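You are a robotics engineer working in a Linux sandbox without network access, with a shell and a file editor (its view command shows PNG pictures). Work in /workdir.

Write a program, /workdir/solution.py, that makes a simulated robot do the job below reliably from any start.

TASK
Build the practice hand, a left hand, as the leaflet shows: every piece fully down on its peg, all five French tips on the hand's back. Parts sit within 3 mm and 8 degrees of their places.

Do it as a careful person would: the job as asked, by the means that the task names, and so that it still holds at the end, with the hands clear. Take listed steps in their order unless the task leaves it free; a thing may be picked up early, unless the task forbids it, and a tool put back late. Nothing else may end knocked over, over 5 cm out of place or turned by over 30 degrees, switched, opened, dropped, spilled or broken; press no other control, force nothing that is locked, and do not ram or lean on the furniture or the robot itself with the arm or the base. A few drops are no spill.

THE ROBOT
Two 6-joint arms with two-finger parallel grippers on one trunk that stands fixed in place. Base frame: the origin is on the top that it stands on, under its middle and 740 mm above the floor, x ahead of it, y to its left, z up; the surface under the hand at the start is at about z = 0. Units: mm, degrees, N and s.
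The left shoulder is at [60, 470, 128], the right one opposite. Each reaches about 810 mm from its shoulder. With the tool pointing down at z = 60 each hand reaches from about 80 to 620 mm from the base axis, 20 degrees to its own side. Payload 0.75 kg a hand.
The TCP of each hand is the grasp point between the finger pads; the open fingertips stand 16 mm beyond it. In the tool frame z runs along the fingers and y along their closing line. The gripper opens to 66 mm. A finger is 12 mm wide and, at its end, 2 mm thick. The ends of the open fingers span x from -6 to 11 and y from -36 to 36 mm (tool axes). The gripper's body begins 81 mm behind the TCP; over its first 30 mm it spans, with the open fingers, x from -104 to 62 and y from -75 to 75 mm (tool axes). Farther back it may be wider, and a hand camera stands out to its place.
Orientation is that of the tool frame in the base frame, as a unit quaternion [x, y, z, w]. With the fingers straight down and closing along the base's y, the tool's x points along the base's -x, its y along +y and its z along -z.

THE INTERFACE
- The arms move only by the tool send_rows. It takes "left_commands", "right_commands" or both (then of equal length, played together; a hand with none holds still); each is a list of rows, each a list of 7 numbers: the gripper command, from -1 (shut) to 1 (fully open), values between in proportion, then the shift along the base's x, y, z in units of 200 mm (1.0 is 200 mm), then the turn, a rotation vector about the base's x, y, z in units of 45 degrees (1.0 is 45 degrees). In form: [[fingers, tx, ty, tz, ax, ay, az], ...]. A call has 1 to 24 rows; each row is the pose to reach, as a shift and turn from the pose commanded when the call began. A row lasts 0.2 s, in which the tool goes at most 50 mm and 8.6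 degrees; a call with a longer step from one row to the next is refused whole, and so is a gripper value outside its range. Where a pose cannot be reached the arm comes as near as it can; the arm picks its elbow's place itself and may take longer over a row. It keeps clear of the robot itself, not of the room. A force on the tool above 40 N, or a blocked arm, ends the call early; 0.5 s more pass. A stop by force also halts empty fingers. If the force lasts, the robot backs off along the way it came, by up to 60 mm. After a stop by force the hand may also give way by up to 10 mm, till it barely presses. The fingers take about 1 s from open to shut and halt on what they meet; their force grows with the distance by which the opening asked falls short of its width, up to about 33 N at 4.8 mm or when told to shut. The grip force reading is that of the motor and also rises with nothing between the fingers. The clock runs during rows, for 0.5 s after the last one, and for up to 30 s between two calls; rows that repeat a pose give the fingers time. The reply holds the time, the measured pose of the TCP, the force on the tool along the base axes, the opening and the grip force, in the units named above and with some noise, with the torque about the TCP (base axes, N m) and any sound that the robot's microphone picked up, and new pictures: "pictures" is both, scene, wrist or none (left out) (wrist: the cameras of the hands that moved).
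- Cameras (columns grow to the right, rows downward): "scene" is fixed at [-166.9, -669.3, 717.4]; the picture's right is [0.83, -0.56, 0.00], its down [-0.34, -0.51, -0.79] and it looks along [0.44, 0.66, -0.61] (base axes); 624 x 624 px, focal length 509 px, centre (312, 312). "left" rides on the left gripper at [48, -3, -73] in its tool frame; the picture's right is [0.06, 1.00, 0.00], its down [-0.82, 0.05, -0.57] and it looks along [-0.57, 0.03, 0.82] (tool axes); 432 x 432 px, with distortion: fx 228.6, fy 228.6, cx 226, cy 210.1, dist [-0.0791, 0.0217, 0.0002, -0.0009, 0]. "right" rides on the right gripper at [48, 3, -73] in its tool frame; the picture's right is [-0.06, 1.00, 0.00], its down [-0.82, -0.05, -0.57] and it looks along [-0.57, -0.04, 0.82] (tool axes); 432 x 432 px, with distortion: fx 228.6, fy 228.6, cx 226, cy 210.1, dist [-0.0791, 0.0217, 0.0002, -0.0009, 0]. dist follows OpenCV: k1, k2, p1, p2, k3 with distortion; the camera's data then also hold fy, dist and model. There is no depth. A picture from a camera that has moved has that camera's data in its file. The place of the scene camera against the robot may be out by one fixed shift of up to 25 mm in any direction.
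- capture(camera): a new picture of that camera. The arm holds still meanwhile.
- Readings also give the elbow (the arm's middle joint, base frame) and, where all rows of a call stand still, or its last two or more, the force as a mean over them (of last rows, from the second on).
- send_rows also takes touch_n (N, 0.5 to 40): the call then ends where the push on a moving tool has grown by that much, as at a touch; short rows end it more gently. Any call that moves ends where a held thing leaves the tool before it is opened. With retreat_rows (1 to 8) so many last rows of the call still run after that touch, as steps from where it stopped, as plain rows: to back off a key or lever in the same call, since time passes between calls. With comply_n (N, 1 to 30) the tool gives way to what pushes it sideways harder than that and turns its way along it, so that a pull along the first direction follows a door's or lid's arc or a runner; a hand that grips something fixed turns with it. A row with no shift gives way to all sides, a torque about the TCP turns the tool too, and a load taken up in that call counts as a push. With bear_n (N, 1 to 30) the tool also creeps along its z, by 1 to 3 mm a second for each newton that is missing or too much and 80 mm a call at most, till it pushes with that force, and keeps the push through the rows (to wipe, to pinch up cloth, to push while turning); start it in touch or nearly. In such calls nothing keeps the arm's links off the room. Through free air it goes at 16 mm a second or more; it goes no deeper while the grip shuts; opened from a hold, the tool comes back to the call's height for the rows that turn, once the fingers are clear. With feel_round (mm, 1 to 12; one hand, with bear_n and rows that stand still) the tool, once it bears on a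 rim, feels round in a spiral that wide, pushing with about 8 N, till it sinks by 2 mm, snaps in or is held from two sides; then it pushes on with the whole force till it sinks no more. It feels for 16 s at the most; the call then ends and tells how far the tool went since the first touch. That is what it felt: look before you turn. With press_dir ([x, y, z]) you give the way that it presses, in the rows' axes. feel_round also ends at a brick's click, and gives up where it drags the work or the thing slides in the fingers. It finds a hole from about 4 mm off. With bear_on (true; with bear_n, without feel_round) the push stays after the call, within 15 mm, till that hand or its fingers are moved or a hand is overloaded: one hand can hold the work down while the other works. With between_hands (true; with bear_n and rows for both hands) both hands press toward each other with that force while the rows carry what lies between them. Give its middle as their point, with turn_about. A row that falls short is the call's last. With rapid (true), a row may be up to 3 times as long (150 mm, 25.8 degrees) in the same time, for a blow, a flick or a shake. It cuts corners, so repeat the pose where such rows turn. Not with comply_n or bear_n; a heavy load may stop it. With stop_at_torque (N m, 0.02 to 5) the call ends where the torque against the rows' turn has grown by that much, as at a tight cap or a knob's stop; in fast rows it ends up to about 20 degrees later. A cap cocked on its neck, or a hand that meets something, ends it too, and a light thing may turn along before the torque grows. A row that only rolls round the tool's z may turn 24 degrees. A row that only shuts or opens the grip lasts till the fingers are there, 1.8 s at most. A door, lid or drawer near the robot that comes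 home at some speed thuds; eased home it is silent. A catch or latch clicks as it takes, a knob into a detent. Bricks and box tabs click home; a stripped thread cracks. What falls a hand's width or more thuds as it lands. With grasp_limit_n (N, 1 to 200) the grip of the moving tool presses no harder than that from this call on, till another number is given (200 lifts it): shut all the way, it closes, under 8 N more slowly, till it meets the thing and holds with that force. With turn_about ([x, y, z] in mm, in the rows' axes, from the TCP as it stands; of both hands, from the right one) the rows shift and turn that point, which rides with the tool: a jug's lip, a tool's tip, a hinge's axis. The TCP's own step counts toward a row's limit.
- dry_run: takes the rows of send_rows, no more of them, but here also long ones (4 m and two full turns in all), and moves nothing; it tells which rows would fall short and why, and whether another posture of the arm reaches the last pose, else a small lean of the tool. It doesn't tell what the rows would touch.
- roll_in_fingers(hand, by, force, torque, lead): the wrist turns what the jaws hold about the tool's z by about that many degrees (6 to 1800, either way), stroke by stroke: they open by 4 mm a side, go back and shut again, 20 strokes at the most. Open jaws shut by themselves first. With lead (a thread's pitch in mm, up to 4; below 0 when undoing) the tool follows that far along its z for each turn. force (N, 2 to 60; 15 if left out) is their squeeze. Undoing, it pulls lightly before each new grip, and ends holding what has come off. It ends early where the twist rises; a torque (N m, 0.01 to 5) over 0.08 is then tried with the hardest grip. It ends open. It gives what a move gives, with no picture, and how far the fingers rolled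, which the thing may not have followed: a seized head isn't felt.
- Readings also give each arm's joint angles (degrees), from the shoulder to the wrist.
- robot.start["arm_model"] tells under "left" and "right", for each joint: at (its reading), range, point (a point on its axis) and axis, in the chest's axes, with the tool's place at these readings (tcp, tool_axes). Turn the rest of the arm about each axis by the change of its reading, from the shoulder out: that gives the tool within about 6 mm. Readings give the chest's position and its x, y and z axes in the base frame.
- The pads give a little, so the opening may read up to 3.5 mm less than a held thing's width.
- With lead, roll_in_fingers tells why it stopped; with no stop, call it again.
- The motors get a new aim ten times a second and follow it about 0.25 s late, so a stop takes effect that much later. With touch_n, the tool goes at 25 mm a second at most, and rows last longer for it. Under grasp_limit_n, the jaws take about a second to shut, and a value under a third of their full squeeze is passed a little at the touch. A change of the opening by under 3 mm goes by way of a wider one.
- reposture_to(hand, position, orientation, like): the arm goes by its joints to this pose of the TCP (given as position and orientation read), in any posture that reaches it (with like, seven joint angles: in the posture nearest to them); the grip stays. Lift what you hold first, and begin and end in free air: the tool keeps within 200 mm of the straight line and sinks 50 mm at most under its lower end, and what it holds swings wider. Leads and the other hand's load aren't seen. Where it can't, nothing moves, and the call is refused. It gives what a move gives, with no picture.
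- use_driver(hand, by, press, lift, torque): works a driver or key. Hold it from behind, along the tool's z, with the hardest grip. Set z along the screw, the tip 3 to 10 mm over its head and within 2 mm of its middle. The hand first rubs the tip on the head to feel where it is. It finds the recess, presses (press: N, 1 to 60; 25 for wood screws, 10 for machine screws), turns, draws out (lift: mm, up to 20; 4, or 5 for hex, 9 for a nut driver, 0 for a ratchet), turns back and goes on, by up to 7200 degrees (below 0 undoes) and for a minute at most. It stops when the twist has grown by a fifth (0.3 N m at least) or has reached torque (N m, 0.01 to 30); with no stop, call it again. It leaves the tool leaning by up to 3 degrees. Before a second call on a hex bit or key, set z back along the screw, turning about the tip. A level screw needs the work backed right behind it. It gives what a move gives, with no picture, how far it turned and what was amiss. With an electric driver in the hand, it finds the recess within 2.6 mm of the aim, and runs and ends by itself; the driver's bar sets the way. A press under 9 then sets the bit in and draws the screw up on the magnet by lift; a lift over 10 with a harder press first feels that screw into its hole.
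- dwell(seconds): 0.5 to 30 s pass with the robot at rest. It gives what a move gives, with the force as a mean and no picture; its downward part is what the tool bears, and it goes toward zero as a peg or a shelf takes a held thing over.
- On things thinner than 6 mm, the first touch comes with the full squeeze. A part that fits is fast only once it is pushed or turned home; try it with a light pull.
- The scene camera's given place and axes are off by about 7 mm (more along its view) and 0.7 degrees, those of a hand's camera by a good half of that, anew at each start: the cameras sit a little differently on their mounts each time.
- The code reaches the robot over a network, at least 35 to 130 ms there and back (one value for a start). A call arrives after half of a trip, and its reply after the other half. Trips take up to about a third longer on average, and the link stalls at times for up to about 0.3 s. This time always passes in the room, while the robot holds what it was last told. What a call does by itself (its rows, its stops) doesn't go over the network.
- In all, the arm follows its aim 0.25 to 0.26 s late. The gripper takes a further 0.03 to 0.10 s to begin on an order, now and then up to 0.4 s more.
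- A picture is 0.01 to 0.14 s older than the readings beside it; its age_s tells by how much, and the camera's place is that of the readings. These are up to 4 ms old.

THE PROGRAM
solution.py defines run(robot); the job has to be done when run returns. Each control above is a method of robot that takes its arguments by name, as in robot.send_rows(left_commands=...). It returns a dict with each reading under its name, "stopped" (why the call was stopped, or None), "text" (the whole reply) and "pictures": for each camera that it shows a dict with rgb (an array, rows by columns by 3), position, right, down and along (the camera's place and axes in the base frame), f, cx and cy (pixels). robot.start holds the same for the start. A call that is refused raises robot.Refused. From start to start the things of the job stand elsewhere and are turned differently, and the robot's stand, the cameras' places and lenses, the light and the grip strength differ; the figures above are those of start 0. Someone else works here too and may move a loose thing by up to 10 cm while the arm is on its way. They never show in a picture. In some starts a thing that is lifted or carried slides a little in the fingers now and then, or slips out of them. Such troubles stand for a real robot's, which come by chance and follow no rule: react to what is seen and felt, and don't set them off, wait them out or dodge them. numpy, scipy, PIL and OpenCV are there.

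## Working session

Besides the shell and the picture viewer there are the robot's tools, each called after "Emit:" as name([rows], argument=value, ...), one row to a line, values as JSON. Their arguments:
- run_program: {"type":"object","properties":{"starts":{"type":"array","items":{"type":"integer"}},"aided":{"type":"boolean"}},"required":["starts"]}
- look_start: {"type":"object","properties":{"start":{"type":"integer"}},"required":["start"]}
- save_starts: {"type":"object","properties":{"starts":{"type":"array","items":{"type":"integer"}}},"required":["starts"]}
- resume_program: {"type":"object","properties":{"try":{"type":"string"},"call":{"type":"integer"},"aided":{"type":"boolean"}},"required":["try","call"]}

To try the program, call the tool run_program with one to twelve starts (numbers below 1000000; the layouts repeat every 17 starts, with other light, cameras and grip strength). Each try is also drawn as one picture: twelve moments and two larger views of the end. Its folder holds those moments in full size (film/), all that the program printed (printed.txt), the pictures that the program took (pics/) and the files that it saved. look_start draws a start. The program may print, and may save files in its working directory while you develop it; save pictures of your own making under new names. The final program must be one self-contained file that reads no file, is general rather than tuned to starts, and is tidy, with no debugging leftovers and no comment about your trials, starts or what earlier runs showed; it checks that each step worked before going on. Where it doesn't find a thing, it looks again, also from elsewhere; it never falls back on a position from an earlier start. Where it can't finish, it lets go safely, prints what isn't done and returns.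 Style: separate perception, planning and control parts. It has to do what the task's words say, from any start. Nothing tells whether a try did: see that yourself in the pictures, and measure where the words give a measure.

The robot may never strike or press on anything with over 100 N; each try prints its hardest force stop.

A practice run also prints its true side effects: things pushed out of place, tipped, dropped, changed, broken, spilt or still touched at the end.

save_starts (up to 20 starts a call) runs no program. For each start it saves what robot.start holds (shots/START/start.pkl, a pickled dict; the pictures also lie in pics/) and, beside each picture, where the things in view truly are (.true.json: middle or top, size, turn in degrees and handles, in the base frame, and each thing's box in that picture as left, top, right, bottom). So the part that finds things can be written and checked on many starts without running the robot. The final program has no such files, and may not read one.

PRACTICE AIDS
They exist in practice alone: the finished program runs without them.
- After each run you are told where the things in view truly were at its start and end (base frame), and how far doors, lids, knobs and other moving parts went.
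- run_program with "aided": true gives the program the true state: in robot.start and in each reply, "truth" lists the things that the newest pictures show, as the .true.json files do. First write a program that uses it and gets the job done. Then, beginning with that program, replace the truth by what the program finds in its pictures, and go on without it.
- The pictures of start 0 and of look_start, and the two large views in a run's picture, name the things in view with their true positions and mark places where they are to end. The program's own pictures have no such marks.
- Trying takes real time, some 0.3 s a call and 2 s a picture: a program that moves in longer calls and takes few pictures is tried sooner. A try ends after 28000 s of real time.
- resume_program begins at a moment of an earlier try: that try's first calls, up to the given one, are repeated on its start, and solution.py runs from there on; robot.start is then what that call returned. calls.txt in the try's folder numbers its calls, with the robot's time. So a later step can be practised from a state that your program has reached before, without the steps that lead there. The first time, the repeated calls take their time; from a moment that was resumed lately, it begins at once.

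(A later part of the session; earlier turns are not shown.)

```bash
cd /workdir; cat src/f_finding.py src/g_space.py src/h_looks.py
```

```text
# ============================================================================= perception: finding


def floor_places(view, height, stride):
    """Every few pixels: where the ray meets a level plane, and what the colour is like."""
    picture, pose = view.picture, view.pose
    line = np.arange(-1.1, 1.1, stride * picture.pixel)
    xy = np.stack(np.meshgrid(line, line), -1)
    like, rays = likeness(picture.colours(xy)), np.dstack([xy, np.ones(xy.shape[:2])]) @ pose[:3, :3].T
    keep = picture.shows(xy) & (rays[..., 2] < -0.2)
    return pose[:3, 3] + rays[keep] * (height - pose[2, 3]) / rays[keep][:, 2:], like[keep]


def find_board(world, view):
    """Adds the board and the stand where the scene camera shows them."""
    places, like = floor_places(view, BOARD_TOP, 3)
    near = (abs(places[:, 0] - 300) < 450) & (abs(places[:, 1]) < 600)
    places, votes, half = places[near], (like[:, TEAL] - 0.7 * like[:, GREY])[near], np.array(BOARD_SIZE) / 2
    best = (-np.inf, None)
    for yaw in np.arange(-12, 13, 2) * DEG:
        local = carry(turn(2, -yaw), places)
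        xs, ys = np.arange(120, 440, 4.0), np.arange(-180, 200, 4.0)
        sums = (abs(local[:, 0] - xs[:, None]) < half[0]) * votes @ (abs(local[:, 1] - ys[:, None]) < half[1]).T
        i, j = np.unravel_index(sums.argmax(), sums.shape)
        best = max(best, (sums[i, j], turn(2, yaw) @ shift(xs[i], ys[j])), key=lambda entry: entry[0])
    world.board = world.add("board", None, best[1], spread(40, 0, 0, 3))
    world.stand = world.add("stand", world.board, shift(60, 0, BOARD_TOP) @ turn(2, -90 * DEG), spread(8, 0, 0, 4))
    world.fit([view], [world.board], MEDIUM)


class Sight:
    """A view whose place is settled, to be laid flat on the floor. What known things cover counts for nothing."""
    MASK, SPAN = 560, 1.2

    def __init__(self, world, view):
        self.picture, self.pose, self.board = view.picture, view.pose, world.board.pose
        self.jaws = np.ones((self.MASK, self.MASK), np.uint8)
        self.cover(self.jaws, [LEAFLET], inverse(self.pose) @ self.board, 3)
        for key, (solids, pose) in world.arrange(view)[0].items():
            if isinstance(key, tuple):
                self.cover(self.jaws, solids, pose, 5)
        self.leave_out(world.things)

    def leave_out(self, things):
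        self.free = self.jaws.copy()
        for thing in things:
            if thing.kind != "board":
                self.cover(self.free, thing.solids, inverse(self.pose) @ thing.pose, 5)

    def cover(self, mask, solids, pose, border):
        for solid in solids:
            points = carry(pose, solid.points)
            front, behind = points[points[:, 2] > 10], points[points[:, 2] <= 10]
            if len(front):
                share = (front[:, None, 2:] - 10) / (front[:, None, 2:] - behind[:, 2:])
                points = np.vstack([front, (front[:, None] + share * (behind - front[:, None])).reshape(-1, 3)])
                ring = cv2.convexHull(np.int32(self.cells(points[:, :2] / points[:, 2:]).round()))
                cv2.fillConvexPoly(mask, ring, 0)
                cv2.polylines(mask, [ring], True, 0, border)

    def cells(self, xy):
        return np.float32((xy / self.SPAN + 1) * self.MASK / 2)

    def sample(self, points):
        """For a two-dimensional array of points, what the colour is like; all zero where they are not seen."""
        seen = carry(inverse(self.pose), points)
        xy = seen[..., :2] / np.maximum(seen[..., 2:], 1)
        free = cv2.remap(self.free, self.cells(xy), None, cv2.INTER_NEAREST) & self.picture.shows(xy)
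        return likeness(self.picture.colours(xy)) * free[..., None]

    def worth(self, place):
        """How much it tells of what is at a place."""
        patch = place + box((-12, 0, 12), (-12, 0, 12), (4, 28))
        sharpness = 1 / np.linalg.norm(place - self.pose[:3, 3]) / self.picture.pixel
        return np.mean(self.sample(patch[None]).max(2) > 0) ** 4 * min(sharpness, 1.3) ** 2

    def way(self, place):
        return unit(place - self.pose[:3, 3])


def best_sights(sights, place, count=4):
    """The sights that tell most of a place, from different sides, each with its worth."""
    rest, chosen = [(sight, sight.worth(place)) for sight in sights], []
    while rest and len(chosen) < count:
        rest.sort(key=lambda entry: entry[1] * min([0.6] + [np.linalg.norm(entry[0].way(place) - s.way(place)) for s, _ in chosen]))
        chosen.append(rest.pop())
    return [(sight, worth) for sight, worth in chosen if worth > 0.25 * chosen[0][1]]


def level_grid(middle, half, step):
    """Points of a level square or rectangle; the first index runs along y."""
    xs, ys = (middle[n] + step * np.arange(-int(half[n] / step), int(half[n] / step) + 1) for n in (0, 1))
    return np.stack([*np.meshgrid(xs, ys), np.full((len(ys), len(xs)), middle[2])], -1)


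def patches(sights, stuffs, least_area, step=3.0):
    """Points of each patch of the table where most sights show these stuffs, the largest patch first."""
    grid = level_grid((270, 0, 0), (390, 560), step)
    grid[..., 2] = floor_under(sights[0].board, grid) + 6
    pro, contra = np.zeros((2, *grid.shape[:2]))
    for sight in sights:
        like = sight.sample(grid) * (np.linalg.norm(grid - sight.pose[:3, 3], axis=2) * sight.picture.pixel < 2.4)[..., None]
        pro += like[..., stuffs].sum(2) > 0.6
        contra += like[..., TEAL] + like[..., GREY] > 0.8
    found = np.uint8((pro > 0) & (pro >= 1.5 * contra))
    count, labels = cv2.connectedComponents(cv2.morphologyEx(found, cv2.MORPH_CLOSE, np.ones((3, 3), np.uint8)))
    groups = [grid[(labels == n) & (found > 0)] for n in range(1, count)]
    return sorted((group for group in groups if len(group) * step ** 2 >= least_area), key=len, reverse=True)


@functools.lru_cache(None)
def resting(kind, roll):
    """A piece's pose on the floor with its middle over the origin: standing, or lying on the side that the roll gives."""
    poses = [np.eye(4)] if roll is None else [turn(1, pitch * DEG) @ turn(2, roll * DEG) for pitch in range(80, 101)]
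    heights = [carry(pose, MIDDLES[kind])[2] - carry(pose, CORNERS[kind])[:, 2].min() for pose in poses]
    pose = poses[np.argmin(heights)]
    return shift(*(0, 0, min(heights)) - carry(pose, MIDDLES[kind])) @ pose


class Guess:
    """A piece at a place on the floor. Roll and yaw are in degrees."""

    def __init__(self, kind, roll, yaw, place, score=0.0):
        self.kind, self.roll, self.yaw, self.place, self.score = kind, roll, yaw, place, score

    @property
    def pose(self):
        return shift(*self.place) @ turn(2, self.yaw * DEG) @ resting(self.kind, self.roll)


class Matcher:
    """Slides the shadows of pieces over sights laid flat, to find what explains their colours best."""

    def __init__(self, sights, place, half, step):
        self.grid, self.step, self.layers = level_grid(place, (half, half), step), step, []
        board = floor_under(sights[0][0].board, self.grid) > 0
        for sight, worth in sights:
            skin, plain, pink, gold, _, teal, _, _ = np.moveaxis(sight.sample(self.grid), -1, 0)
            floor = teal + plain * ~board
            gains = (skin + 0.5 * pink + 0.3 * gold - floor, plain * board - teal, pink + 0.6 * skin - floor, gold + 0.2 * skin - floor)
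            self.layers.append((sight.pose[:3, 3], np.float32(gains) * np.float32(worth * abs(sight.way(place)[2]) * step ** 2)))

    def match(self, guess, reach):
        """The guess at its best place within reach."""
        margin, pose, corner = int(reach / self.step), guess.pose, self.grid[0, 0]
        solids = [(carry(pose, solid.points), carry(pose, solid.middle), solid.stuff) for solid in SHAPES[guess.kind]]
        scores = np.zeros((2 * margin + 1, 2 * margin + 1), np.float32)
        for eye, gains in self.layers:
            solids.sort(key=lambda solid: -(solid[1] - eye) @ (solid[1] - eye))
            shadows = [((eye + (points - eye) * (eye[2] - corner[2]) / (eye[2] - points[:, 2:]) - corner)[:, :2] / self.step)
                       for points, _, _ in solids]
            low = np.clip(np.vstack(shadows).min(0).astype(int) - 1, margin, len(self.grid) - margin - 2)
            high = np.clip(np.vstack(shadows).max(0).astype(int) + 2, low + 1, len(self.grid) - margin)
            drawn = np.zeros((high - low)[::-1] * 3, np.uint8)
            for shadow, (_, _, stuff) in zip(shadows, solids):
                cv2.fillConvexPoly(drawn, cv2.convexHull(np.int32((shadow - low) * 3 + 1.5)), stuff + 1)
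            for stuff in {solid[2] for solid in solids}:
                share = cv2.resize(np.float32(drawn == stuff + 1), tuple(high - low), interpolation=cv2.INTER_AREA)
                window = gains[stuff, low[1] - margin:high[1] + margin, low[0] - margin:high[0] + margin]
                scores += cv2.matchTemplate(window, share, cv2.TM_CCORR)
        _, score, _, at = cv2.minMaxLoc(scores)
        return Guess(guess.kind, guess.roll, guess.yaw, guess.place + np.r_[np.subtract(at, margin), 0] * self.step, score)


def best_of(guesses):
    return max(guesses, key=lambda guess: guess.score)


def rough_guesses(sights, place, kinds, reach, step):
    """For each kind: the best guess that it stands, and the best that it lies either way round."""
    matcher, found = Matcher(sights, place, reach + 50 * step, step), []
    for kind in kinds:
        yaws = range(0, 180 if kind in EITHER_WAY else 360, 20 if step > 2 else 45)
        found.append(best_of(matcher.match(Guess(kind, None, yaw, place), reach) for yaw in yaws))
        for roll in {"cuff": (), "palm": (90, 270)}.get(kind, (90,)):
            lying = best_of(matcher.match(Guess(kind, roll, yaw, place), reach) for yaw in range(0, 360, 20))
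            found += [lying, matcher.match(Guess(kind, roll, lying.yaw + 180, place), reach)]
    return found


def refined(sights, guess):
    big = HULLS[guess.kind].radius > 30
    step, circle = 1.2 if big else 0.7, 180 if guess.kind in EITHER_WAY else 360
    guess.place[2] = floor_under(sights[0][0].board, guess.place, 2)
    matcher = Matcher(sights, guess.place, 110 * step, step)
    guess = matcher.match(guess, 9)
    if not big and guess.roll is None:
        guess = best_of(matcher.match(Guess(guess.kind, None, yaw, guess.place), 3) for yaw in range(0, circle, 20))
    guess = best_of(matcher.match(Guess(guess.kind, guess.roll, guess.yaw + more, guess.place), 3) for more in range(-12, 13, 4))
    if not big and guess.roll is not None:
        guess = best_of(matcher.match(Guess(guess.kind, roll, guess.yaw, guess.place), 3) for roll in range(0, circle, 30))
    return guess


def recognise(sights, place):
    """Guesses of what is at a place, the best first; sights come with their worth."""
    place = np.r_[place[:2], floor_under(sights[0][0].board, place)]
    big = [kind for kind in NEEDED if HULLS[kind].radius > 30]
    guesses = rough_guesses(sights, place, [kind for kind in NEEDED if kind not in big], 24, 1.5)
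    guesses += rough_guesses(sights, place, big, 45, 3)
    guesses.sort(key=lambda guess: -guess.score)
    close = [guess for guess in guesses[:7] if guess.score > 0.72 * guesses[0].score]
    return sorted((refined(sights, guess) for guess in close), key=lambda guess: -guess.score)


# ================================================================================= planning: space

JOINT_RANGE = np.array([(-170, 170), (-100, 66), (20, 173), (-170, 170), (14, 122), (-170, 170)]) * DEG
WALLS = np.array([375.0, 595.0])
GRIPPER_BODY = [Solid(box((-42, 62), (-77, 77), (-125, -80))),
                Solid(np.vstack([box((-106, 0), (-28, 28), (-135, -88)), box((-60, 0), (-28, 28), (-80,))])),
                Solid(box((-45, 45), (-42, 42), (-235, -110)))]


def facing(yaw, tilt):
    """Fingers down, then swung by the tilt toward the yaw's direction; the camera is on the low side."""
    return turn(2, yaw) @ turn(1, np.pi - tilt)


def in_range(joints):
    return np.all((JOINT_RANGE[:, 0] < joints) & (joints < JOINT_RANGE[:, 1]), -1)


def rod(start, end, radius):
    """Balls (x, y, z, radius) along a line."""
    count = int(np.linalg.norm(np.subtract(end, start)) / (0.5 * radius)) + 2
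    return np.c_[np.linspace(start, end, count), np.full(count, radius)]


class Shell:
    """Convex solids at poses, joined for quick distances."""

    def __init__(self, placed):
        planes = [solid.planes @ inverse(pose) for solid, pose in placed]
        self.planes, self.starts = np.float32(np.vstack(planes)), np.cumsum([0] + [len(group) for group in planes[:-1]])
        self.points = np.vstack([carry(pose, solid.points) for solid, pose in placed])
        self.middle = (self.points.min(0) + self.points.max(0)) / 2
        self.radius = np.linalg.norm(self.points - self.middle, axis=1).max()

    def distance(self, pose, balls, cap=60.0):
        local = (balls[:, :3] - pose[:3, 3]) @ pose[:3, :3]
        near = np.linalg.norm(local - self.middle, axis=1) - balls[:, 3] < self.radius + cap
        if not near.any():
            return cap
        heights = self.planes[:, :3] @ np.float32(local[near].T) + self.planes[:, 3:]
        return min(float((np.maximum.reduceat(heights, self.starts).min(0) - balls[near, 3]).min()), cap)


BODY_SHELL = Shell([(solid, np.eye(4)) for solid in GRIPPER_BODY])
BODY_CLOUD = skin_points(GRIPPER_BODY, 25)


@functools.lru_cache(64)
def jaw_shell(opening):
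    return Shell([(solid, shift(y=side * opening / 2)) for side, solids in JAWS.items() for solid in solids])


def arm_balls(hand, joints):
    frames = joint_frames(hand, joints)
    shoulder, elbow, wrist = (frames[n][:3, 3] for n in (1, 2, 4))
    crook = carry(frames[1], (0, 0, UPPER_ARM[2]))
    return np.vstack([rod(shoulder, crook, 38), rod(crook, elbow, 50), rod(elbow, wrist, 42)])


def fixture_balls(board):
    """The mast, the arms' feet, the board's studs and the leaflet, which leans behind the board."""
    ring = oval(1, 1, 0, power=2, count=16)
    balls = [np.c_[ring * 30 + (0, 0, z), np.full(16, 14)] for z in (8, 24, 40)]
    balls += [rod((0, 0, 50), (-5, 0, 100), 36), rod((-5, 0, 100), (-170, 0, 470), 28)]
    for hand in HANDS:
        foot = SHOULDER[hand] * (1, 1, 0)
        balls += [np.c_[ring * 100 + foot, np.full(16, 20)], rod(foot + (0, 0, 20), foot + (0, 0, 110), 80),
                  rod(foot + (-60, 0, 20), foot + (-170, 0, 20), 65)]
    sheet = [(193 + 150 * share, y, 260 * share) for share in np.linspace(0, 1, 17) for y in np.linspace(-212, 212, 23)]
    on_board = np.vstack([np.c_[sheet, np.full(len(sheet), 10)], STUDS])
    return np.vstack(balls + [np.c_[carry(board, on_board[:, :3]), on_board[:, 3]]])


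class Space:
    """The room as one arm meets it at present."""
    BODY_MARGIN, ARM_MARGIN = 5.0, 8.0

    def __init__(self, world, hand, without=(), parked=False):
        """Parked: the other arm will have gone out of the way."""
        self.hand, self.tool, self.board = hand, world.tools[hand], world.board.pose
        balls = [fixture_balls(self.board), world.clutter]
        for thing in world.things:
            if thing.kind != "board" and thing not in without and thing.parent is not self.tool:
                cloud = CLOUDS[thing.kind]
                balls.append(np.c_[carry(thing.pose, cloud), np.full(len(cloud), 0.5)])
        for other in world.tools.values():
            if other is not self.tool and not parked:
                grip = carry(other.pose, np.vstack([BODY_CLOUD, jaw_shell(round(other.stance.opening)).points]))
                balls += [np.c_[grip, np.full(len(grip), 25)], arm_balls(other.hand, other.stance.joints) + (0, 0, 0, 15)]
        self.balls = np.vstack(balls)
        far = np.linalg.norm(self.balls[:, :2] - SHOULDER[hand][:2], axis=1) > 260
        self.tall = thinned(self.balls[far & (self.balls[:, 2] > 50)], 18)

    def floor(self, points):
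        return floor_under(self.board, points, 4)

    def walls(self, points):
        return (WALLS - carry(inverse(self.board), points)[:, :2]).min(1)

    def shell_room(self, shell, pose):
        points = carry(pose, shell.points)
        return min(shell.distance(pose, self.balls), (points[:, 2] - self.floor(points)).min(), self.walls(points).min())

    def room(self, joints, opening, load=None):
        """How far the arm, its gripper and the shell that it holds stay from everything."""
        if not in_range(joints):
            return -100.0
        pose, arm = self.tool.pose_at(joints), arm_balls(self.hand, joints)
        gaps = [self.shell_room(jaw_shell(round(opening)), pose), self.shell_room(BODY_SHELL, pose) - self.BODY_MARGIN,
                (cdist(arm[:, :3], self.tall[:, :3]) - arm[:, 3:] - self.tall[:, 3]).min() - self.ARM_MARGIN,
                (self.walls(arm[:, :3]) - arm[:, 3]).min()]
        return min(gaps + ([self.shell_room(load, pose)] if load else []))

    def sweep(self, start, end, step=14.0):
        """Joint angles along the straight line in joint space."""
        count = int(np.ceil(abs(end - start) @ (500, 450, 400, 170, 200, 110) / step * 0.6)) + 1
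        return np.linspace(start, end, count + 1)[1:]

    def route(self, start, end, opening, load=None, margin=14.0):
        """A free path as a list of joint angles, or None. Near its ends it may be as tight as they are."""
        ends = [(self.tool.pose_at(joints), self.room(joints, opening, load)) for joints in (start, end)]

        @functools.lru_cache(None)
        def free(a, b):
            path = self.sweep(np.array(a), np.array(b))
            for joints in itertools.chain(path[4::8], path):
                pose = self.tool.pose_at(joints)
                need = min([margin] + [room - 1.5 + 0.15 * np.linalg.norm(pose[:3, 3] - at[:3, 3]) for at, room in ends])
                if self.room(joints, opening, load) < need:
                    return False
            return True

        def raised(pose, rise):
            return self.tool.readings_for(shift(z=rise) @ pose)

        def backed(pose, rise):
            return self.tool.readings_for(shift(z=rise) @ pose @ shift(z=-40))

        def options():
            yield []
            for rise in (40, 90, 160):
                yield [raised(self.tool.pose_at((start + end) / 2), rise)]
            lifts = [(lift, rise) for rise in (30, 70, 130) for lift in (raised, backed)]
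            outs, ins = ([lift(pose, rise) for lift, rise in lifts] for pose, _ in ends)
            yield from ([via] for via in outs + ins)
            yield from ([a, b] for a, b in itertools.product(outs, ins))
            dice = np.random.default_rng(0)
            for _ in range(150):
                via = (start + end) / 2 + dice.normal(size=6) * np.array([20, 15, 15, 15, 15, 40]) * DEG - np.array([0, 15, 0, 0, 0, 0]) * DEG
                yield [outs[dice.integers(6)], via, ins[dice.integers(6)]]

        for vias in options():
            if all(map(in_range, vias)):
                stops = [tuple(joints) for joints in (start, *vias, end)]
                if all(free(a, b) for a, b in zip(stops, stops[1:])):
                    return [np.array(stop) for stop in stops[1:]]
        return None


def strain(joints):
    """A cost that prefers easy postures."""
    _, _, elbow, roll, wrist, spin = np.moveaxis(joints, -1, 0)
    near_limits = np.maximum(0, [35 * DEG - wrist, wrist - 112 * DEG, 45 * DEG - elbow, elbow - 162 * DEG, abs(spin) - 155 * DEG])
    return abs(roll) + 0.2 * abs(spin) + 3 * near_limits.sum(0)


def viewpoints(world, space, target, distance, wish, lowest=0.0):
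    """Postures in which the hand's camera sees a point clear of the jaws, the best first.

    wish gives a cost for the direction of view.
    """
    camera, sight, found = world.cameras[space.hand].local[:3, 3], unit((-0.14, 0, 1)), []
    for yaw, tilt in itertools.product(np.arange(0, 360, 20) * DEG, np.array([-20, -8, 5, 18, 30, 42]) * DEG):
        pose = facing(yaw, tilt)
        way = pose[:3, :3] @ sight
        pose[:3, 3] = target - distance * way - pose[:3, :3] @ camera
        joints = space.tool.readings_for(pose)
        if in_range(joints) and pose[2, 3] > lowest:
            effort = 0.25 * np.linalg.norm(joints - space.tool.stance.joints)
            found.append((wish(way) + 0.4 * strain(joints) + effort, joints))
    return (joints for _, joints in sorted(found, key=lambda entry: entry[0]) if space.room(joints, OPEN) > 15)
```

```bash
cd /workdir; cat src/i_grasps.py src/k_control.py src/m_moves.py
```

```text
# ================================================================================ planning: grasps

PAD = np.array([3.6, 0, 16.8])
BACK = 38.0
GRIP_HEIGHT = {"wrist piece": 24, "cuff": 6, "palm": 48, "thumb joint": 14, "long joint": 18, "short joint": 11.5,
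               "fingertip": 11, "thumb tip": 12.5}


class Grasp:
    """A pose of the tool in a piece's frame, with the jaws' edges centred on the piece at some place of it."""

    def __init__(self, kind, place, spin, tilt, cost, span=45):
        pose = place @ facing(spin, tilt) @ shift(*-PAD) @ shift(z=2.5 * (abs(tilt) > 70 * DEG))
        faces = []
        for side in (-1, 1):
            eyes = carry(pose, [PAD + (x, side * span, z) for x in (-4, 0, 4) for z in (0, -2.5)])
            way = -side * pose[None, :3, 1]
            faces.append(side * (span - min(solid.entry(eye, way)[0] for eye in eyes for solid in SHAPES[kind])))
        self.pose, self.width, self.cost = pose @ shift(y=np.mean(faces)), faces[1] - faces[0], cost
        cloud = np.c_[CLOUDS[kind], np.zeros(len(CLOUDS[kind]))]
        widths = {min(OPEN, round(self.width + extra)) for extra in (22, 14, 8) if self.width < OPEN - 7}
        self.openings = [width for width in sorted(widths, reverse=True)
                         if min(jaw_shell(width).distance(self.pose, cloud), BODY_SHELL.distance(self.pose, cloud) - 3) > 1.5]
        self.load = Shell([(HULLS[kind], inverse(self.pose))])


def tilt_cost(tilt):
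    return 0.4 * ((tilt - 12 * DEG) / (30 * DEG)) ** 2


@functools.lru_cache(None)
def standing_grasps(kind):
    spins = (0, 180) if kind in ("wrist piece", "cuff", "palm") else (0, 15, 30, 60, 90, 120, 150, 165, 180)
    return [Grasp(kind, shift(z=GRIP_HEIGHT[kind]), spin * DEG, tilt, tilt_cost(tilt) + 1.2 * abs(np.sin(spin * DEG)))
            for spin in {way * spin % 360 for spin in spins for way in (-1, 1)}
            for tilt in np.array([-35, -20, -5, 8, 20, 32, 45]) * DEG]


def lying_grasps(kind, pose):
    """Grasps with level jaws: from the piece's top end, to stand it up, and from above, to carry it elsewhere."""
    places = [(shift(z=GRIP_HEIGHT[kind]), 45)]
    if kind == "palm":
        places = [(seat @ shift(z=6), 9) for seat in KNUCKLES[1:]]
    grasps = []
    for place, span in places:
        up = (pose @ place)[2, :3]
        spin, rise = np.arctan2(-up[1], -up[0]), np.arcsin(up[2])
        for tilt, cost in ((36, 0.3), (44, 0), (52, 0.1), (60, 0.4), (75, 0.3), (90, 0), (105, 0.3)):
            grasps += [Grasp(kind, place, spin, tilt * DEG - rise, cost, span),
                       Grasp(kind, place, spin + np.pi, rise - tilt * DEG, cost, span)]
    return grasps


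def grasps_for(kind, pose):
    return [grasp for grasp in (standing_grasps(kind) if stands(pose) else lying_grasps(kind, pose)) if grasp.openings]


class Station:
    """A pose at which a piece is taken up or put down, with the way straight up from it."""

    def __init__(self, pose, rise=25.0, seat=False):
        self.pose, self.seat = pose, seat
        self.above = pose @ shift(z=rise) if seat else shift(z=rise) @ pose
        self.known = {}

    def strains(self, space, grasps):
        """How hard the arm finds each grasp here; inf where it cannot reach."""
        poses = np.array([grasp.pose for grasp in grasps])
        joints = space.tool.rough_readings(np.array([self.pose @ poses, self.pose @ poses @ shift(z=-BACK), self.above @ poses]))
        good = in_range(joints).all(0) & (np.ptp(joints, axis=0).max(-1) < 60 * DEG)
        return np.where(good, strain(joints).max(0), np.inf)

    def opening(self, space, grasp):
        """The widest opening of the jaws that leaves room here, and how much; or None."""
        if (space.hand, grasp) not in self.known:
            self.known[space.hand, grasp] = None
            at, back, above = (space.tool.readings_for(pose) for pose in (
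                self.pose @ grasp.pose, self.pose @ grasp.pose @ shift(z=-BACK), self.above @ grasp.pose))
            rooms = {opening: min(space.room(joints, opening) for joints in (at, (at + back) / 2, back)) for opening in grasp.openings}
            opening = max(rooms, key=lambda width: min(rooms[width], (width - grasp.width) / 2))
            if rooms[opening] > 1.5 and min(space.room(above, grasp.width, grasp.load), space.room((at + above) / 2, grasp.width)) > 1:
                self.known[space.hand, grasp] = opening, min(rooms[opening], (opening - grasp.width) / 2)
        return self.known[space.hand, grasp]


class Transfer:
    """One arm takes a piece from one station to another."""

    def __init__(self, hand, grasp, start, end, openings, cost):
        self.hand, self.grasp, self.start, self.end, self.openings, self.cost = hand, grasp, start, end, openings, cost


class Planner:
    """Finds the next transfer that brings a loose piece nearer to its seat."""

    def __init__(self, world, piece, seat, rise):
        self.world, self.kind, self.start = world, piece.kind, Station(piece.pose)
        self.spaces = {hand: Space(world, hand, [piece], parked=True) for hand in HANDS}
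        turns = (0, np.pi) if piece.kind in EITHER_WAY else (0,)
        self.seats = [Station(seat @ turn(2, angle), rise, seat=True) for angle in turns]
        self.upright = grasps_for(piece.kind, np.eye(4))

    def transfer(self, start, ends, grasps, hands=HANDS):
        """The best transfer from a station to one of some others, or None."""
        options = []
        for hand in hands:
            first = start.strains(self.spaces[hand], grasps) + [grasp.cost for grasp in grasps]
            for end in ends if np.isfinite(first).any() else ():
                costs = first + end.strains(self.spaces[hand], grasps)
                options += [(costs[n], hand, grasps[n], end) for n in np.flatnonzero(np.isfinite(costs))]
        best = None
        for cost, hand, grasp, end in sorted(options, key=lambda option: option[0]):
            if best and cost > best.cost:
                break
            taking = start.opening(self.spaces[hand], grasp)
            leaving = taking and end.opening(self.spaces[hand], grasp)
            if leaving:
                cost += sum(0.3 * max(0, 6 - room) for _, room in (taking, leaving))
                if not best or cost < best.cost:
                    best = Transfer(hand, grasp, start, end, (taking[0], leaving[0]), cost)
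        return best

    def spots(self):
        """Free, flat places: between the arms and in front of each."""
        space, radius = self.spaces["right"], np.abs(CLOUDS[self.kind][:, :2]).max()
        foot = np.abs(CLOUDS[self.kind][CLOUDS[self.kind][:, 2] < 2, :2]).max()
        grid = box(np.arange(-250, 140, 10), np.arange(-320, 321, 10), (0,))
        edge = abs((abs(grid[:, :2]) - np.array(BOARD_SIZE) / 2).max(1))
        studs = cdist(grid[:, :2], np.array(STUDS)[:, :2]).min(1)
        grid = carry(space.board, grid[(edge > foot + 12) & (studs > foot + 14)])
        balls = thinned(space.balls[(space.balls[:, 2] < 120) & (space.balls[:, 2] + space.balls[:, 3] > 14)], 8)
        room = (cdist(grid[:, :2], balls[:, :2]) - balls[:, 3]).min(1) - radius
        grid[:, 2] = space.floor(grid)
        for ideal in ((210, 0), (260, 190), (260, -190), (170, 80), (170, -80)):
            score = np.linalg.norm(grid[:, :2] - ideal, axis=1) - 2.5 * np.minimum(room, 55) + 1000 * (room < 16)
            yield grid[score.argmin()]

    def stopovers(self, pose):
        """For each free spot, the stations that are this pose turned about the vertical."""
        cloud = CLOUDS[self.kind] @ pose[:3, :3].T
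        centred = make_pose(pose[:3, :3], -np.r_[cloud[:, :2].mean(0), cloud[:, 2].min()])
        return [[Station(shift(*spot) @ turn(2, yaw) @ centred) for yaw in np.arange(0, 360, 20) * DEG] for spot in self.spots()]

    def by_way_of(self, start, grasps, spots):
        """The first of the best two transfers that end on the seat."""
        best = (np.inf, None)
        for stations in spots:
            firsts = [(self.rough(start, station, grasps) + min(self.rough(station, seat, self.upright) for seat in self.seats), station)
                      for station in stations]
            for bound, station in sorted(firsts, key=lambda entry: entry[0])[:6]:
                first = bound < best[0] - 0.3 and self.transfer(start, [station], grasps)
                second = first and self.transfer(station, self.seats, self.upright)
                if second and first.cost + second.cost < best[0]:
                    best = first.cost + second.cost, first
        return best

    def rough(self, start, end, grasps):
        """The cost of a transfer if nothing were in the way."""
        costs = [grasp.cost for grasp in grasps]
        return min((start.strains(space, grasps) + end.strains(space, grasps) + costs).min() for space in self.spaces.values())

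    def plan(self):
        grasps = grasps_for(self.kind, self.start.pose)
        direct = grasps and self.transfer(self.start, self.seats, grasps)
        if not grasps or direct and direct.cost < 5:
            return direct or None
        upright = self.stopovers(np.eye(4))
        cost, first = self.by_way_of(self.start, grasps, upright)
        if direct and direct.cost < cost + 1.5:
            return direct
        if first and cost < 10:
            return first
        level = self.stopovers(np.eye(4) if stands(self.start.pose) else self.start.pose)
        ends = [station for stations in level for station in stations
                if min(self.rough(station, stations_up[n], grasps) for stations_up in upright[:1] for n in range(0, 18, 2)) < 2]
        return self.transfer(self.start, ends, grasps) or first
# ========================================================================================= control


class Trouble(Exception):
    """A step did not work out."""


class Arm:
    """Turns paths of joint readings into rows, allowing for the joints' sag and friction."""
    FRICTION = np.array([0.28, 0.53, 0.45, 0.2, 0.17, 0.33]) * DEG
    SAG = np.array([0, 0.135, 0.2, 0.65, 0.45, 0]) * DEG

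    def __init__(self, robot, world, hand):
        self.robot, self.world, self.hand, self.tool = robot, world, hand, world.tools[hand]
        self.lead, self.asked, self.reply = np.zeros(6), OPEN, robot.start
        self.aim = self.resting(self.joints)

    @property
    def joints(self):
        return self.tool.stance.joints

    @property
    def opening(self):
        return self.tool.stance.opening

    def resting(self, joints):
        """The aim at which the joints rest without friction."""
        return joints - self.SAG * (self.tool.torques(joints) + Tool.USUAL_TORQUE)

    def split(self, path, pace):
        """Cuts a path into steps that fit into rows."""
        steps, last = [], self.joints
        for joints in path:
            count = 1
            while True:
                pieces = np.linspace(last, joints, count + 1)
                poses = [tool_pose(self.hand, piece) for piece in pieces]
                gaps = np.array([gap_between(a, b) for a, b in zip(poses, poses[1:])])
                excess = (gaps / (pace, 6.3 * DEG)).max()
                if excess <= 1:
                    break
                count = max(count + 1, int(count * excess))
            steps, last = steps + list(pieces[1:]), joints
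        return steps

    def play(self, steps, **options):
        """One call, with a row for each step."""
        start, last, before, rows = tool_pose(self.hand, self.aim), self.joints, self.joints, []
        for joints in steps:
            self.lead = np.clip(self.lead + (joints - last) / (0.04 * DEG), -1, 1)
            self.aim, last = self.resting(joints) + self.FRICTION * self.lead, joints
            pose = tool_pose(self.hand, self.aim)
            swing = Rotation.from_matrix(pose[:3, :3] @ start[:3, :3].T).as_rotvec() / (45 * DEG)
            rows.append([2 * self.asked / OPEN - 1, *(pose[:3, 3] - start[:3, 3]) / 200, *swing])
        reply = self.send(rows, **options)
        excess = self.aim - self.resting(self.joints)
        sliding = (self.joints - before) * self.lead > 0.15 * DEG
        expected = np.where(sliding, self.FRICTION * self.lead, np.clip(excess, -self.FRICTION, self.FRICTION))
        self.aim = self.aim - (excess - expected) * (1.0 if reply["stopped"] or abs(last - before).max() > 3 * DEG else 0.7)
        return reply

    def send(self, rows, **options):
        self.reply = self.robot.send_rows(**{self.hand + "_commands": np.array(rows, float).tolist()}, **options)
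        for hand in HANDS:
            joints, coarse = joints_for(hand, read_pose(self.reply, hand)), read_joints(self.reply, hand)
            self.world.note(hand, joints if np.allclose(joints, coarse, atol=DEG) else coarse, self.reply[hand + "_gripper_width"])
        return self.reply

    def follow(self, path, pace=34.0, **options):
        """Goes along a path and comes to rest. Returns why it was stopped, if it was."""
        steps = self.split(path, pace)
        steps.append(steps[-1])
        while steps:
            turned = np.cumsum([gap_between(tool_pose(self.hand, a), tool_pose(self.hand, b))[1] for a, b in zip([self.joints] + steps, steps)])
            count = min(24, int(np.sum(turned < 150 * DEG)))
            reply, steps = self.play(steps[:count], **options), steps[count:]
            if reply["stopped"]:
                return reply["stopped"]
        return None

    def glide(self, pose, pace=15.0, **options):
        """Moves the tool along a straight line."""
        start = self.tool.pose
        far, angle = gap_between(start, pose)
        count = int(max(far / pace, angle / (5 * DEG))) + 1
        path = [self.tool.readings_for(blend(start, pose, n / count), nearby=True) for n in range(1, count + 1)]
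        if np.isnan(path).any():
            raise Trouble("a pose is out of reach")
        return self.follow(path, **options)

    def fingers(self, opening, **options):
        self.asked = float(np.clip(opening, 0, OPEN))
        return self.send([[2 * self.asked / OPEN - 1, 0, 0, 0, 0, 0, 0]] * 2, **options)

    def look(self):
        shot = self.robot.capture(camera=self.hand)["pictures"][self.hand]
        joints = joints_for(self.hand, shot_pose(shot) @ inverse(self.world.cameras[self.hand].anchor))
        self.world.note(self.hand, joints if np.allclose(joints, self.joints, atol=DEG) else self.joints, self.opening)
        return self.world.view(self.hand, shot)


class Worker:
    """One arm that finds its way round the room."""

    def __init__(self, robot, world, hand):
        self.world, self.hand, self.tool, self.arm = world, hand, world.tools[hand], Arm(robot, world, hand)
        self.home = joints_for(hand, shift(270, -420 * SIDE[hand], 290) @ facing(0, 0))

    def load(self):
        held = [(HULLS[thing.kind], thing.local) for thing in self.world.things if thing.parent is self.tool]
        return Shell(held) if held else None

    def travel(self, joints, space=None):
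        """Goes there if there is a free way."""
        space = space or Space(self.world, self.hand)
        opening = max(self.arm.opening, self.arm.asked)
        for margin in (22, 12):
            path = space.route(self.arm.joints, joints, opening, self.load(), margin)
            if path is not None:
                stopped = self.arm.follow(path)
                if stopped:
                    raise Trouble(f"the {self.hand} arm was stopped: {stopped}")
                return True
        return False

    def look_at(self, target, distance, wish, lowest=0.0):
        space = Space(self.world, self.hand)
        for joints in itertools.islice(viewpoints(self.world, space, np.array(target), distance, wish, lowest), 3):
            if self.travel(joints, space):
                return self.arm.look()
        return None


def toward(azimuth, lean):
    """A wish for a direction of view."""
    best = np.array([np.cos(azimuth) * np.sin(lean), np.sin(azimuth) * np.sin(lean), -np.cos(lean)])
    return lambda way: 4 * np.linalg.norm(way - best)


SURVEY = (((100, 270), 90, 8), ((-150, 270), 150, 14), ((-150, 90), 130, 24), ((-130, -20), 60, 30), ((0, 110), 90, 5),
          ((60, -10), 90, 30), ((170, 120), 20, 28), ((180, 300), 20, 26), ((40, 400), -30, 14), ((-70, 400), 60, 6),
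          ((-20, 200), 80, 30))


def survey(world, workers, robot):
    """Looks over the table with all cameras and fits them to the board and the stand."""
    find_board(world, world.view("scene", robot.start["pictures"]["scene"]))
    world.forget_views()
    for worker in sorted(workers.values(), key=lambda worker: -abs(worker.tool.pose[1, 3])):
        worker.travel(worker.home)
    world.view("scene", robot.capture(camera="scene")["pictures"]["scene"])
    for hand, worker in workers.items():
        side = -SIDE[hand]
        for (x, y), azimuth, lean in SURVEY:
            target = carry(world.board.pose, (x, y * side, 10))
            worker.look_at(target, 300, toward(-side * azimuth * DEG, lean * DEG), 165)
        worker.travel(worker.home)
    for name, camera in world.cameras.items():
        own = [view.picture for view in world.views if view.camera is camera]
        world.balance[name][:] = white_balance([picture.image for picture in own])
    world.fit(world.views, [world.board, world.stand, *itertools.product(HANDS, JAWS)], COARSE)
```

```bash
cd /workdir; cat dev/dbg.py dev/ex.py dev/t18.py dev/t20.py; cat runs/014_start4/solution.py; cat solution.py; ls runs
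```

```text
import numpy as np, cv2, pickle
from lib import *
NAMES={'long finger joint':'long joint','short finger joint':'short joint','fingertip':'fingertip','thumb joint':'thumb joint','thumb tip':'thumb tip','wrist piece':'wrist piece','palm piece':'palm','gold cuff':'cuff'}
def overlay(view,scale=2,edges=None):
    pic=view.picture
    im=cv2.resize(pic.image[...,::-1],None,fx=scale,fy=scale,interpolation=cv2.INTER_CUBIC)
    for e in (view.edges if edges is None else edges).values():
        xy=e.points[:,:2]/e.points[:,2:]
        for a,b,w in zip((pic.pixels(xy)+.5)*scale-.5,(pic.pixels(xy+e.normals*e.offsets[:,None]*e.pixel)+.5)*scale-.5,e.quality):
            if w>.2: cv2.line(im,tuple(a.round().astype(int)),tuple(b.round().astype(int)),(0,0,255))
            cv2.circle(im,tuple(a.round().astype(int)),1 if scale>1.6 else 0,(0,255,0) if w>.2 else (255,0,0),-1)
    return im
def tile(ims,n):
    h=max(i.shape[0] for i in ims); w=max(i.shape[1] for i in ims)
    ims=[cv2.copyMakeBorder(i,0,h-i.shape[0],0,w-i.shape[1],0) for i in ims]
    while len(ims)%n: ims.append(np.zeros_like(ims[0]))
    return np.vstack([np.hstack(ims[i:i+n]) for i in range(0,len(ims),n)])
def truth_pose(t):
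    k=NAMES[t['name']]
    return k,shift(*t['centre'][:2],t['foot_top_z'][0])@turn(2,t['yaw']*DEG)@shift(-9.7 if k=='palm' else 0)
def tw(T): return (twist_of(T)/[1,1,1,DEG,DEG,DEG]).round(2)
np.set_printoptions(linewidth=200,suppress=True)
import copy, time
class Spy:
    """counts calls, so that a state can be saved for resume_program"""
    def __init__(s,robot,n=0): s.robot=robot; s.start=robot.start; s.n=n; s.Refused=robot.Refused; s.truth=robot.start.get('truth'); s.clock=robot.start.get('clock'); s.shots=[]
    def __getattr__(s,k):
        if k.startswith('__') or k=='robot': raise AttributeError(k)
        f=getattr(s.robot,k)
        def g(**a):
            s.n+=1; r=f(**a); s.truth=r.get('truth') or s.truth; s.clock=r.get('clock',s.clock); return r
        return g
    def __getstate__(s): return dict(n=s.n)
    def __setstate__(s,d): s.__dict__.update(d)
def _thing_get(s): return {k:v for k,v in s.__dict__.items() if k!='solids'}
def _thing_set(s,d): s.__dict__.update(d); s.solids=SHAPES[d['kind']]
Thing.__getstate__=_thing_get; Thing.__setstate__=_thing_set
def _arm_get(s): return {k:({a:b for a,b in v.items() if a!='pictures'} if k=='reply' else v) for k,v in s.__dict__.items()}
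Arm.__getstate__=_arm_get
def save(spy,*state): pickle.dump((spy,*state),open(f'state{spy.n}.pkl','wb')); print('saved state',spy.n)
def restore(robot,path):
    spy,*state=pickle.load(open(path,'rb')); spy.__init__(robot,spy.n); return (spy,*state)
from dbg import *
def grasp(height,spin,tilt): return shift(z=height)@facing(spin,tilt)@shift(-3.6,0,-16.8)
def rd(w,tag=''):
    r=w.arm.reply; h=w.hand
    print(f"  {tag} F",r[h+'_wrist_force'],'T',r[h+'_wrist_torque'],'w',r[h+'_gripper_width'],'g',r[h+'_gripper_force'],r['stopped'] or '',[l for l in r['text'].split('\n') if l and ':' not in l or l.startswith(('sound','heard','feel','felt'))])
IMS=[]
def see(world,ws,stages=FINE,keep=True):
    V=[w.arm.look() for w in ws]
    world.fit(V,world.things+list(itertools.product(HANDS,JAWS)),stages)
    if keep: IMS.extend(overlay(v,1.5) for v in V)
    world.forget_views(); return V
def dump(name='dbg',n=3):
    for i in range(0,len(IMS),6): cv2.imwrite(f'{name}{i//6}.png',tile(IMS[i:i+6],n))
def servo(w,goal,tol=.5,n=3):
    for i in range(n):
        w.arm.glide(goal()); e=tw(inverse(goal())@w.tool.pose)
        if np.linalg.norm(e[:3])<tol: break
    print('  servo',i+1,e)
def options(world,w,part,seat,height,tilts,width,spins=(0,180)):
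    sp=Space(world,w.hand,[part]); out=[]
    flips=(0,) if part.kind in('palm','fingertip','thumb tip') else (0,180)
    for tilt,spin,flip in itertools.product(tilts,spins,flips):
        G=grasp(height,spin*DEG,tilt*DEG); P=part.pose@turn(2,flip*DEG)
        qs=[w.tool.readings_for(T) for T in (P@G,P@G@shift(z=-45),seat@G,seat@shift(z=40)@G)]
        if all(map(in_range,qs)):
            r=min(sp.room(q,width) for q in qs)
            if r>1: out.append((sum(map(strain,qs))-min(r,8)*.2,tilt,spin,flip,r))
    out.sort(); print(part.kind,w.hand,[np.round(o,1).tolist() for o in out[:2]]); return out
def pick(world,w,part,G,width,obs=(),**k):
    w.arm.asked=width
    assert w.travel(w.tool.readings_for(part.pose@G@shift(z=-45)))
    part.loosen(spread(2,0,0,3)); see(world,[w],MEDIUM[1:],False)
    w.arm.glide(part.pose@G@shift(z=-12)); see(world,[w],keep=False)
    servo(w,lambda:part.pose@G,1); see(world,[w],keep=False)
    w.arm.fingers(0,**k); rd(w,'shut')
    L=inverse(w.tool.pose)@part.pose
    part.put(w.tool,L,spread(1.5,1,3,4)); see(world,[w],MEDIUM[1:],False)
    w.arm.glide(shift(z=35)@w.tool.pose); part.loosen(spread(.5,.5,2,2)); V=see(world,[w,*obs],keep=False); print('  lifted',tw(G@part.local),round(V[0].edges[part].agreement(),2))
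def flip(part,deg): part.put(part.parent,part.local@turn(2,deg*DEG),spread(1,0,0,2))
def report(part,seat,tag): print('  ',tag,tw(inverse(seat())@part.pose))
def hover(world,w,part,seat,top,obs=()):
    goal=lambda z:(lambda: seat()@shift(z=z)@inverse(part.local))
    q=w.tool.readings_for(goal(top+28)()); sp=Space(world,w.hand); print('  room',sp.room(w.arm.joints,w.arm.opening,w.load()),sp.room(q,w.arm.opening,w.load()),(q/DEG).round(),(w.arm.joints/DEG).round())
    assert w.travel(q)
    see(world,[w],MEDIUM[1:],False); report(part,seat,'high')
    w.arm.glide(goal(top+12)()); part.loosen(spread(.2,.2,.5,.5)); see(world,[w]); report(part,seat,'own')
    if obs: see(world,obs); report(part,seat,'other')
    w.arm.glide(goal(top+6)()); report(part,seat,'6')
    w.arm.glide(goal(top+2)()); report(part,seat,'2')
    return goal
def insert(world,w,part,parent,rel,top,width,off=(0,0)):
    seat=lambda: parent.pose@rel
    goal=lambda z:seat()@shift(*off,z)@inverse(part.local)
    assert w.travel(w.tool.readings_for(goal(top+28)))
    part.loosen(spread(.3,.3,1,1)); see(world,[w],MEDIUM[1:],False)
    w.arm.glide(goal(top+12)); part.loosen(spread(.2,.2,.5,.5)); see(world,[w]); report(part,seat,'12')
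    for z in (7,4,2):
        w.arm.glide(goal(top+z)); report(part,seat,str(z))
    w.arm.glide(goal(-4),pace=4,touch_n=6); rd(w,'touch'); report(part,seat,'pred')
    part.loosen(spread(1,1,3,2)); see(world,[w],MEDIUM[1:]); report(part,seat,'seen')
    ok=tw(inverse(seat())@part.pose)[2]<2
    if ok: release(world,w,part,parent,rel,width)
    return ok
def release(world,w,part,parent,rel,width):
    w.arm.fingers(width); part.put(parent,rel,spread(.5,1,1.5,2)); w.arm.glide(w.tool.pose@shift(z=-40)); see(world,[w],keep=False); report(part,lambda:parent.pose@rel,'left')
def choose(world,kind,hand): 
    c=[t for t in world.things if t.kind==kind and t.parent is None]
    return sorted(c,key=lambda t:t.pose[1,3]*SIDE[hand])[0]
def do(world,workers,kind,hand,parent,rel,height,tilts,width,top,off=(0,0),**k):
    w=workers[hand]; part=choose(world,kind,hand)
    o=options(world,w,part,parent.pose@rel,height,tilts,width)[0]; flip(part,o[3]); G=grasp(height,o[2]*DEG,o[1]*DEG)
    pick(world,w,part,G,width,**k)
    return part,insert(world,w,part,parent,rel,top,width,off)
from dbg import *
import json,sys
def layout(s):
    st=pickle.load(open(f'../shots/{s}/start.pkl','rb')); W=World(st)
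    v=W.view('scene',st['pictures']['scene']); find_board(W,v); W.forget_views()
    T=json.load(open(f'../shots/{s}/pics/000_scene.true.json'))['things']
    for t in T:
        if t['name'] not in NAMES: continue
        k,P=truth_pose(t)
        if t['centre'][2]<15 and k!='cuff':
            c=carry(inverse(W.board.pose),t['centre']); out=np.argmax(abs(c[:2])-np.array(BOARD_SIZE)/2); a=out*90*DEG+(c[out]<0)*np.pi
            P=shift(*t['centre'])@turn(2,a)@turn(1,np.pi/2)@turn(2,np.pi/2)@shift(-9.7 if k=='palm' else 0,0,-t['size'][2]/2)
            P[2,3]-=carry(P,CLOUDS[k])[:,2].min()
        elif k=='cuff': P[2,3]=6
        W.add(k,None,P,spread(1,0,0,1))
    if not any(t.kind=='thumb tip' for t in W.things): W.add('thumb tip',None,W.board.pose@shift(-110,-290,6),spread(1,0,0,1))
    return W
def seats(W):
    S=[('wrist piece',0,shift(z=18)),('cuff',0,shift(z=17.8)),('palm',1,shift(z=44)),('thumb joint',3,THUMB_ROOT)]+[('long joint',3,k) for k in KNUCKLES]
    return S+[('short joint',5+n,shift(z=36)) for n in range(4)]+[('thumb tip',4,shift(z=28))]+[('fingertip',9+n,shift(z=21)) for n in range(4)]
if __name__=='__main__':
  for s in map(int,sys.argv[1:]):
    W=layout(s); built=[W.stand]; t0=time.time(); line=[]
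    for kind,par,rel in seats(W):
        c=[t for t in W.things if t.kind==kind and t.parent is None]
        if not c: built.append(W.add(kind,built[par],rel,spread(1,0,0,1))); continue
        piece=c[0]; txt=kind[:7]+('' if stands(piece.pose) else '(ly)')+':'
        for i in range(4):
            p=Planner(W,piece,built[par].pose@rel,{'cuff':85,'wrist piece':45,'palm':45}.get(kind,38)).plan()
            if not p: txt+='NONE%s'%piece.pose[:2,3].round(); break
            txt+=f'{p.hand[0]}{p.cost:.1f}>'
            if p.end.seat: break
            piece.put(None,p.end.pose,spread(1,0,0,1))
        line.append(txt); piece.put(built[par],rel,spread(1,0,0,1)); built.append(piece)
    print(s,round(time.time()-t0),' '.join(line))
from dbg import *
import sys,glob,json
def load(s):
    spy,world,workers=pickle.load(open(glob.glob(f'../runs/015_start{s}/state*.pkl')[0],'rb'))
    T=json.load(open(f'../shots/{s}/pics/000_scene.true.json'))['things']
    return world,workers,[t for t in T if t['name'] in NAMES]
if __name__=='__main__':
  for s in map(int,sys.argv[1:]):
    world,workers,T=load(s); t0=time.time()
    S=[Sight(world,v) for v in world.views]
    P=patches(S,[SKIN,GOLD],60); print(s,'patches',[len(p)*9 for p in P],round(time.time()-t0,1))
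    for p in P:
        place=p.mean(0); bs=best_sights(S,place)
        if not bs or np.mean([s_.sample(p[None])[...,[SKIN,GOLD]].sum(2).mean() for s_,_ in bs])<.3: print('  skip',place.round()); continue
        G=recognise(bs,place); g=G[0]; c=carry(g.pose,(CORNERS[g.kind].min(0)+CORNERS[g.kind].max(0))/2)
        t=min(T,key=lambda t:np.linalg.norm(c[:2]-t['centre'][:2]))
        ok=NAMES[t['name']]==g.kind and (g.roll is None)==(t['centre'][2]>15 or g.kind=='cuff')
        dy=wrap(g.yaw-t['yaw'],180 if g.kind in EITHER_WAY else 360)
        if not ok or g.roll is not None or abs(dy)>15 or len(G)>1 and G[1].score>.92*g.score:
            print('  ','ok ' if ok else 'BAD',g.kind,g.roll,g.yaw,c.round(),(c-t['centre']).round(),dy,'w',[round(w,2) for _,w in bs],round(g.score),[(h.kind[:7],h.roll,round(h.score/g.score,2)) for h in G[1:3]])
        world.add(g.kind,None,g.pose,spread(2,0,0,5))
        for s_ in S: s_.leave_out(world.things)
    print('  n',len(world.things)-2,'left',[(len(p)*9,p.mean(0).round()) for p in patches(S,[SKIN,GOLD],60)],'pink',[(len(p)*9,p.mean(0).round()) for p in patches(S,[PINK],300)],round(time.time()-t0,1))
import sys; sys.path.insert(0,'/workdir/dev')
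from dbg import *
HALF=np.array([0.28, 0.53, 0.3, 0.2, 0.17, 0.33]) * DEG
def run(robot):
    world=World(robot.start); h='right'; arm=Arm(robot,world,h); rng=np.random.default_rng(0)
    def raw(dq,**k):
        A=tool_pose(h,arm.aim); arm.aim=arm.aim+dq; T=tool_pose(h,arm.aim)
        arm.send([[1,*(T[:3,3]-A[:3,3])/200,*Rotation.from_matrix(T[:3,:3]@A[:3,:3].T).as_rotvec()/(45*DEG)]],**k)
    def point(): return carry(arm.tool.pose,(0,0,25))
    def inch(want,gain,cross):
        tw_=joint_twists(h,joint_frames(h,arm.joints)); J=(tw_[:3]+np.cross(tw_[3:].T,point()).T)
        act=[0,2,4]; dq=np.zeros(6); dq[act]=np.linalg.solve(J[:,act],want*(gain,gain,1))
        for i in act:
            if dq[i]*arm.lead[i]<0:
                if abs(dq[i])*np.linalg.norm(J[:2,i])<.3: dq[i]=0
                else: arm.lead[i]=np.sign(dq[i]); dq[i]+=arm.lead[i]*2*HALF[i]*cross
        raw(dq)
    for n,T in enumerate((shift(340,-20,260)@facing(90*DEG,25*DEG),shift(300,-60,150)@facing(60*DEG,10*DEG))):
        arm.follow([arm.tool.readings_for(shift(z=40)@T)])
        for gain,cross in ((.8,.7),(.6,.9)):
            out=[]
            for i in range(8):
                G=shift(*rng.uniform(-10,10,3))@T; g=carry(G,(0,0,25))
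                arm.glide(shift(*rng.uniform(-10,10,2),35)@G); arm.glide(shift(z=13)@G); es=[]
                for k in range(12):
                    e=g-point(); es.append(np.hypot(*e[:2]))
                    if es[-1]<.55 and -e[2]<4: break
                    inch(np.r_[e[:2],min(0,.45*(e[2]+1))],gain,cross)
                z=-e[2]; p=point(); A=tool_pose(h,arm.aim)
                arm.send([[1,0,0,-(z+3)/400,0,0,0],[1,0,0,-(z+3)/200,0,0,0]],touch_n=8); arm.aim=joints_for(h,shift(z=-z-3)@A)
                e2=g-point(); print(n,gain,k,np.round(es,1),round(z,1),e2.round(1))
import sys; sys.path.insert(0,'/workdir/dev')
from dbg import *
def run(robot):
    robot=Spy(robot); t0=time.process_time()
    world=World(robot.start); workers={h:Worker(robot,world,h) for h in HANDS}
    survey(world,workers,robot)
    print(len(world.views),min(round(np.mean([e.agreement() for e in v.edges.values()]),2) for v in world.views))
    save(robot,world,workers)
002_start1
003_start6
004_start6
005_start15
005_start2
005_start6
006_start4
007_start0
007_start3
007_start4
008_start4
009_start4
010_start4
011_start4
012_start4
013_start4
014_start4
015_start0
015_start1
015_start13
015_start14
015_start3
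015_start4
015_start5
015_start7
015_start8
```

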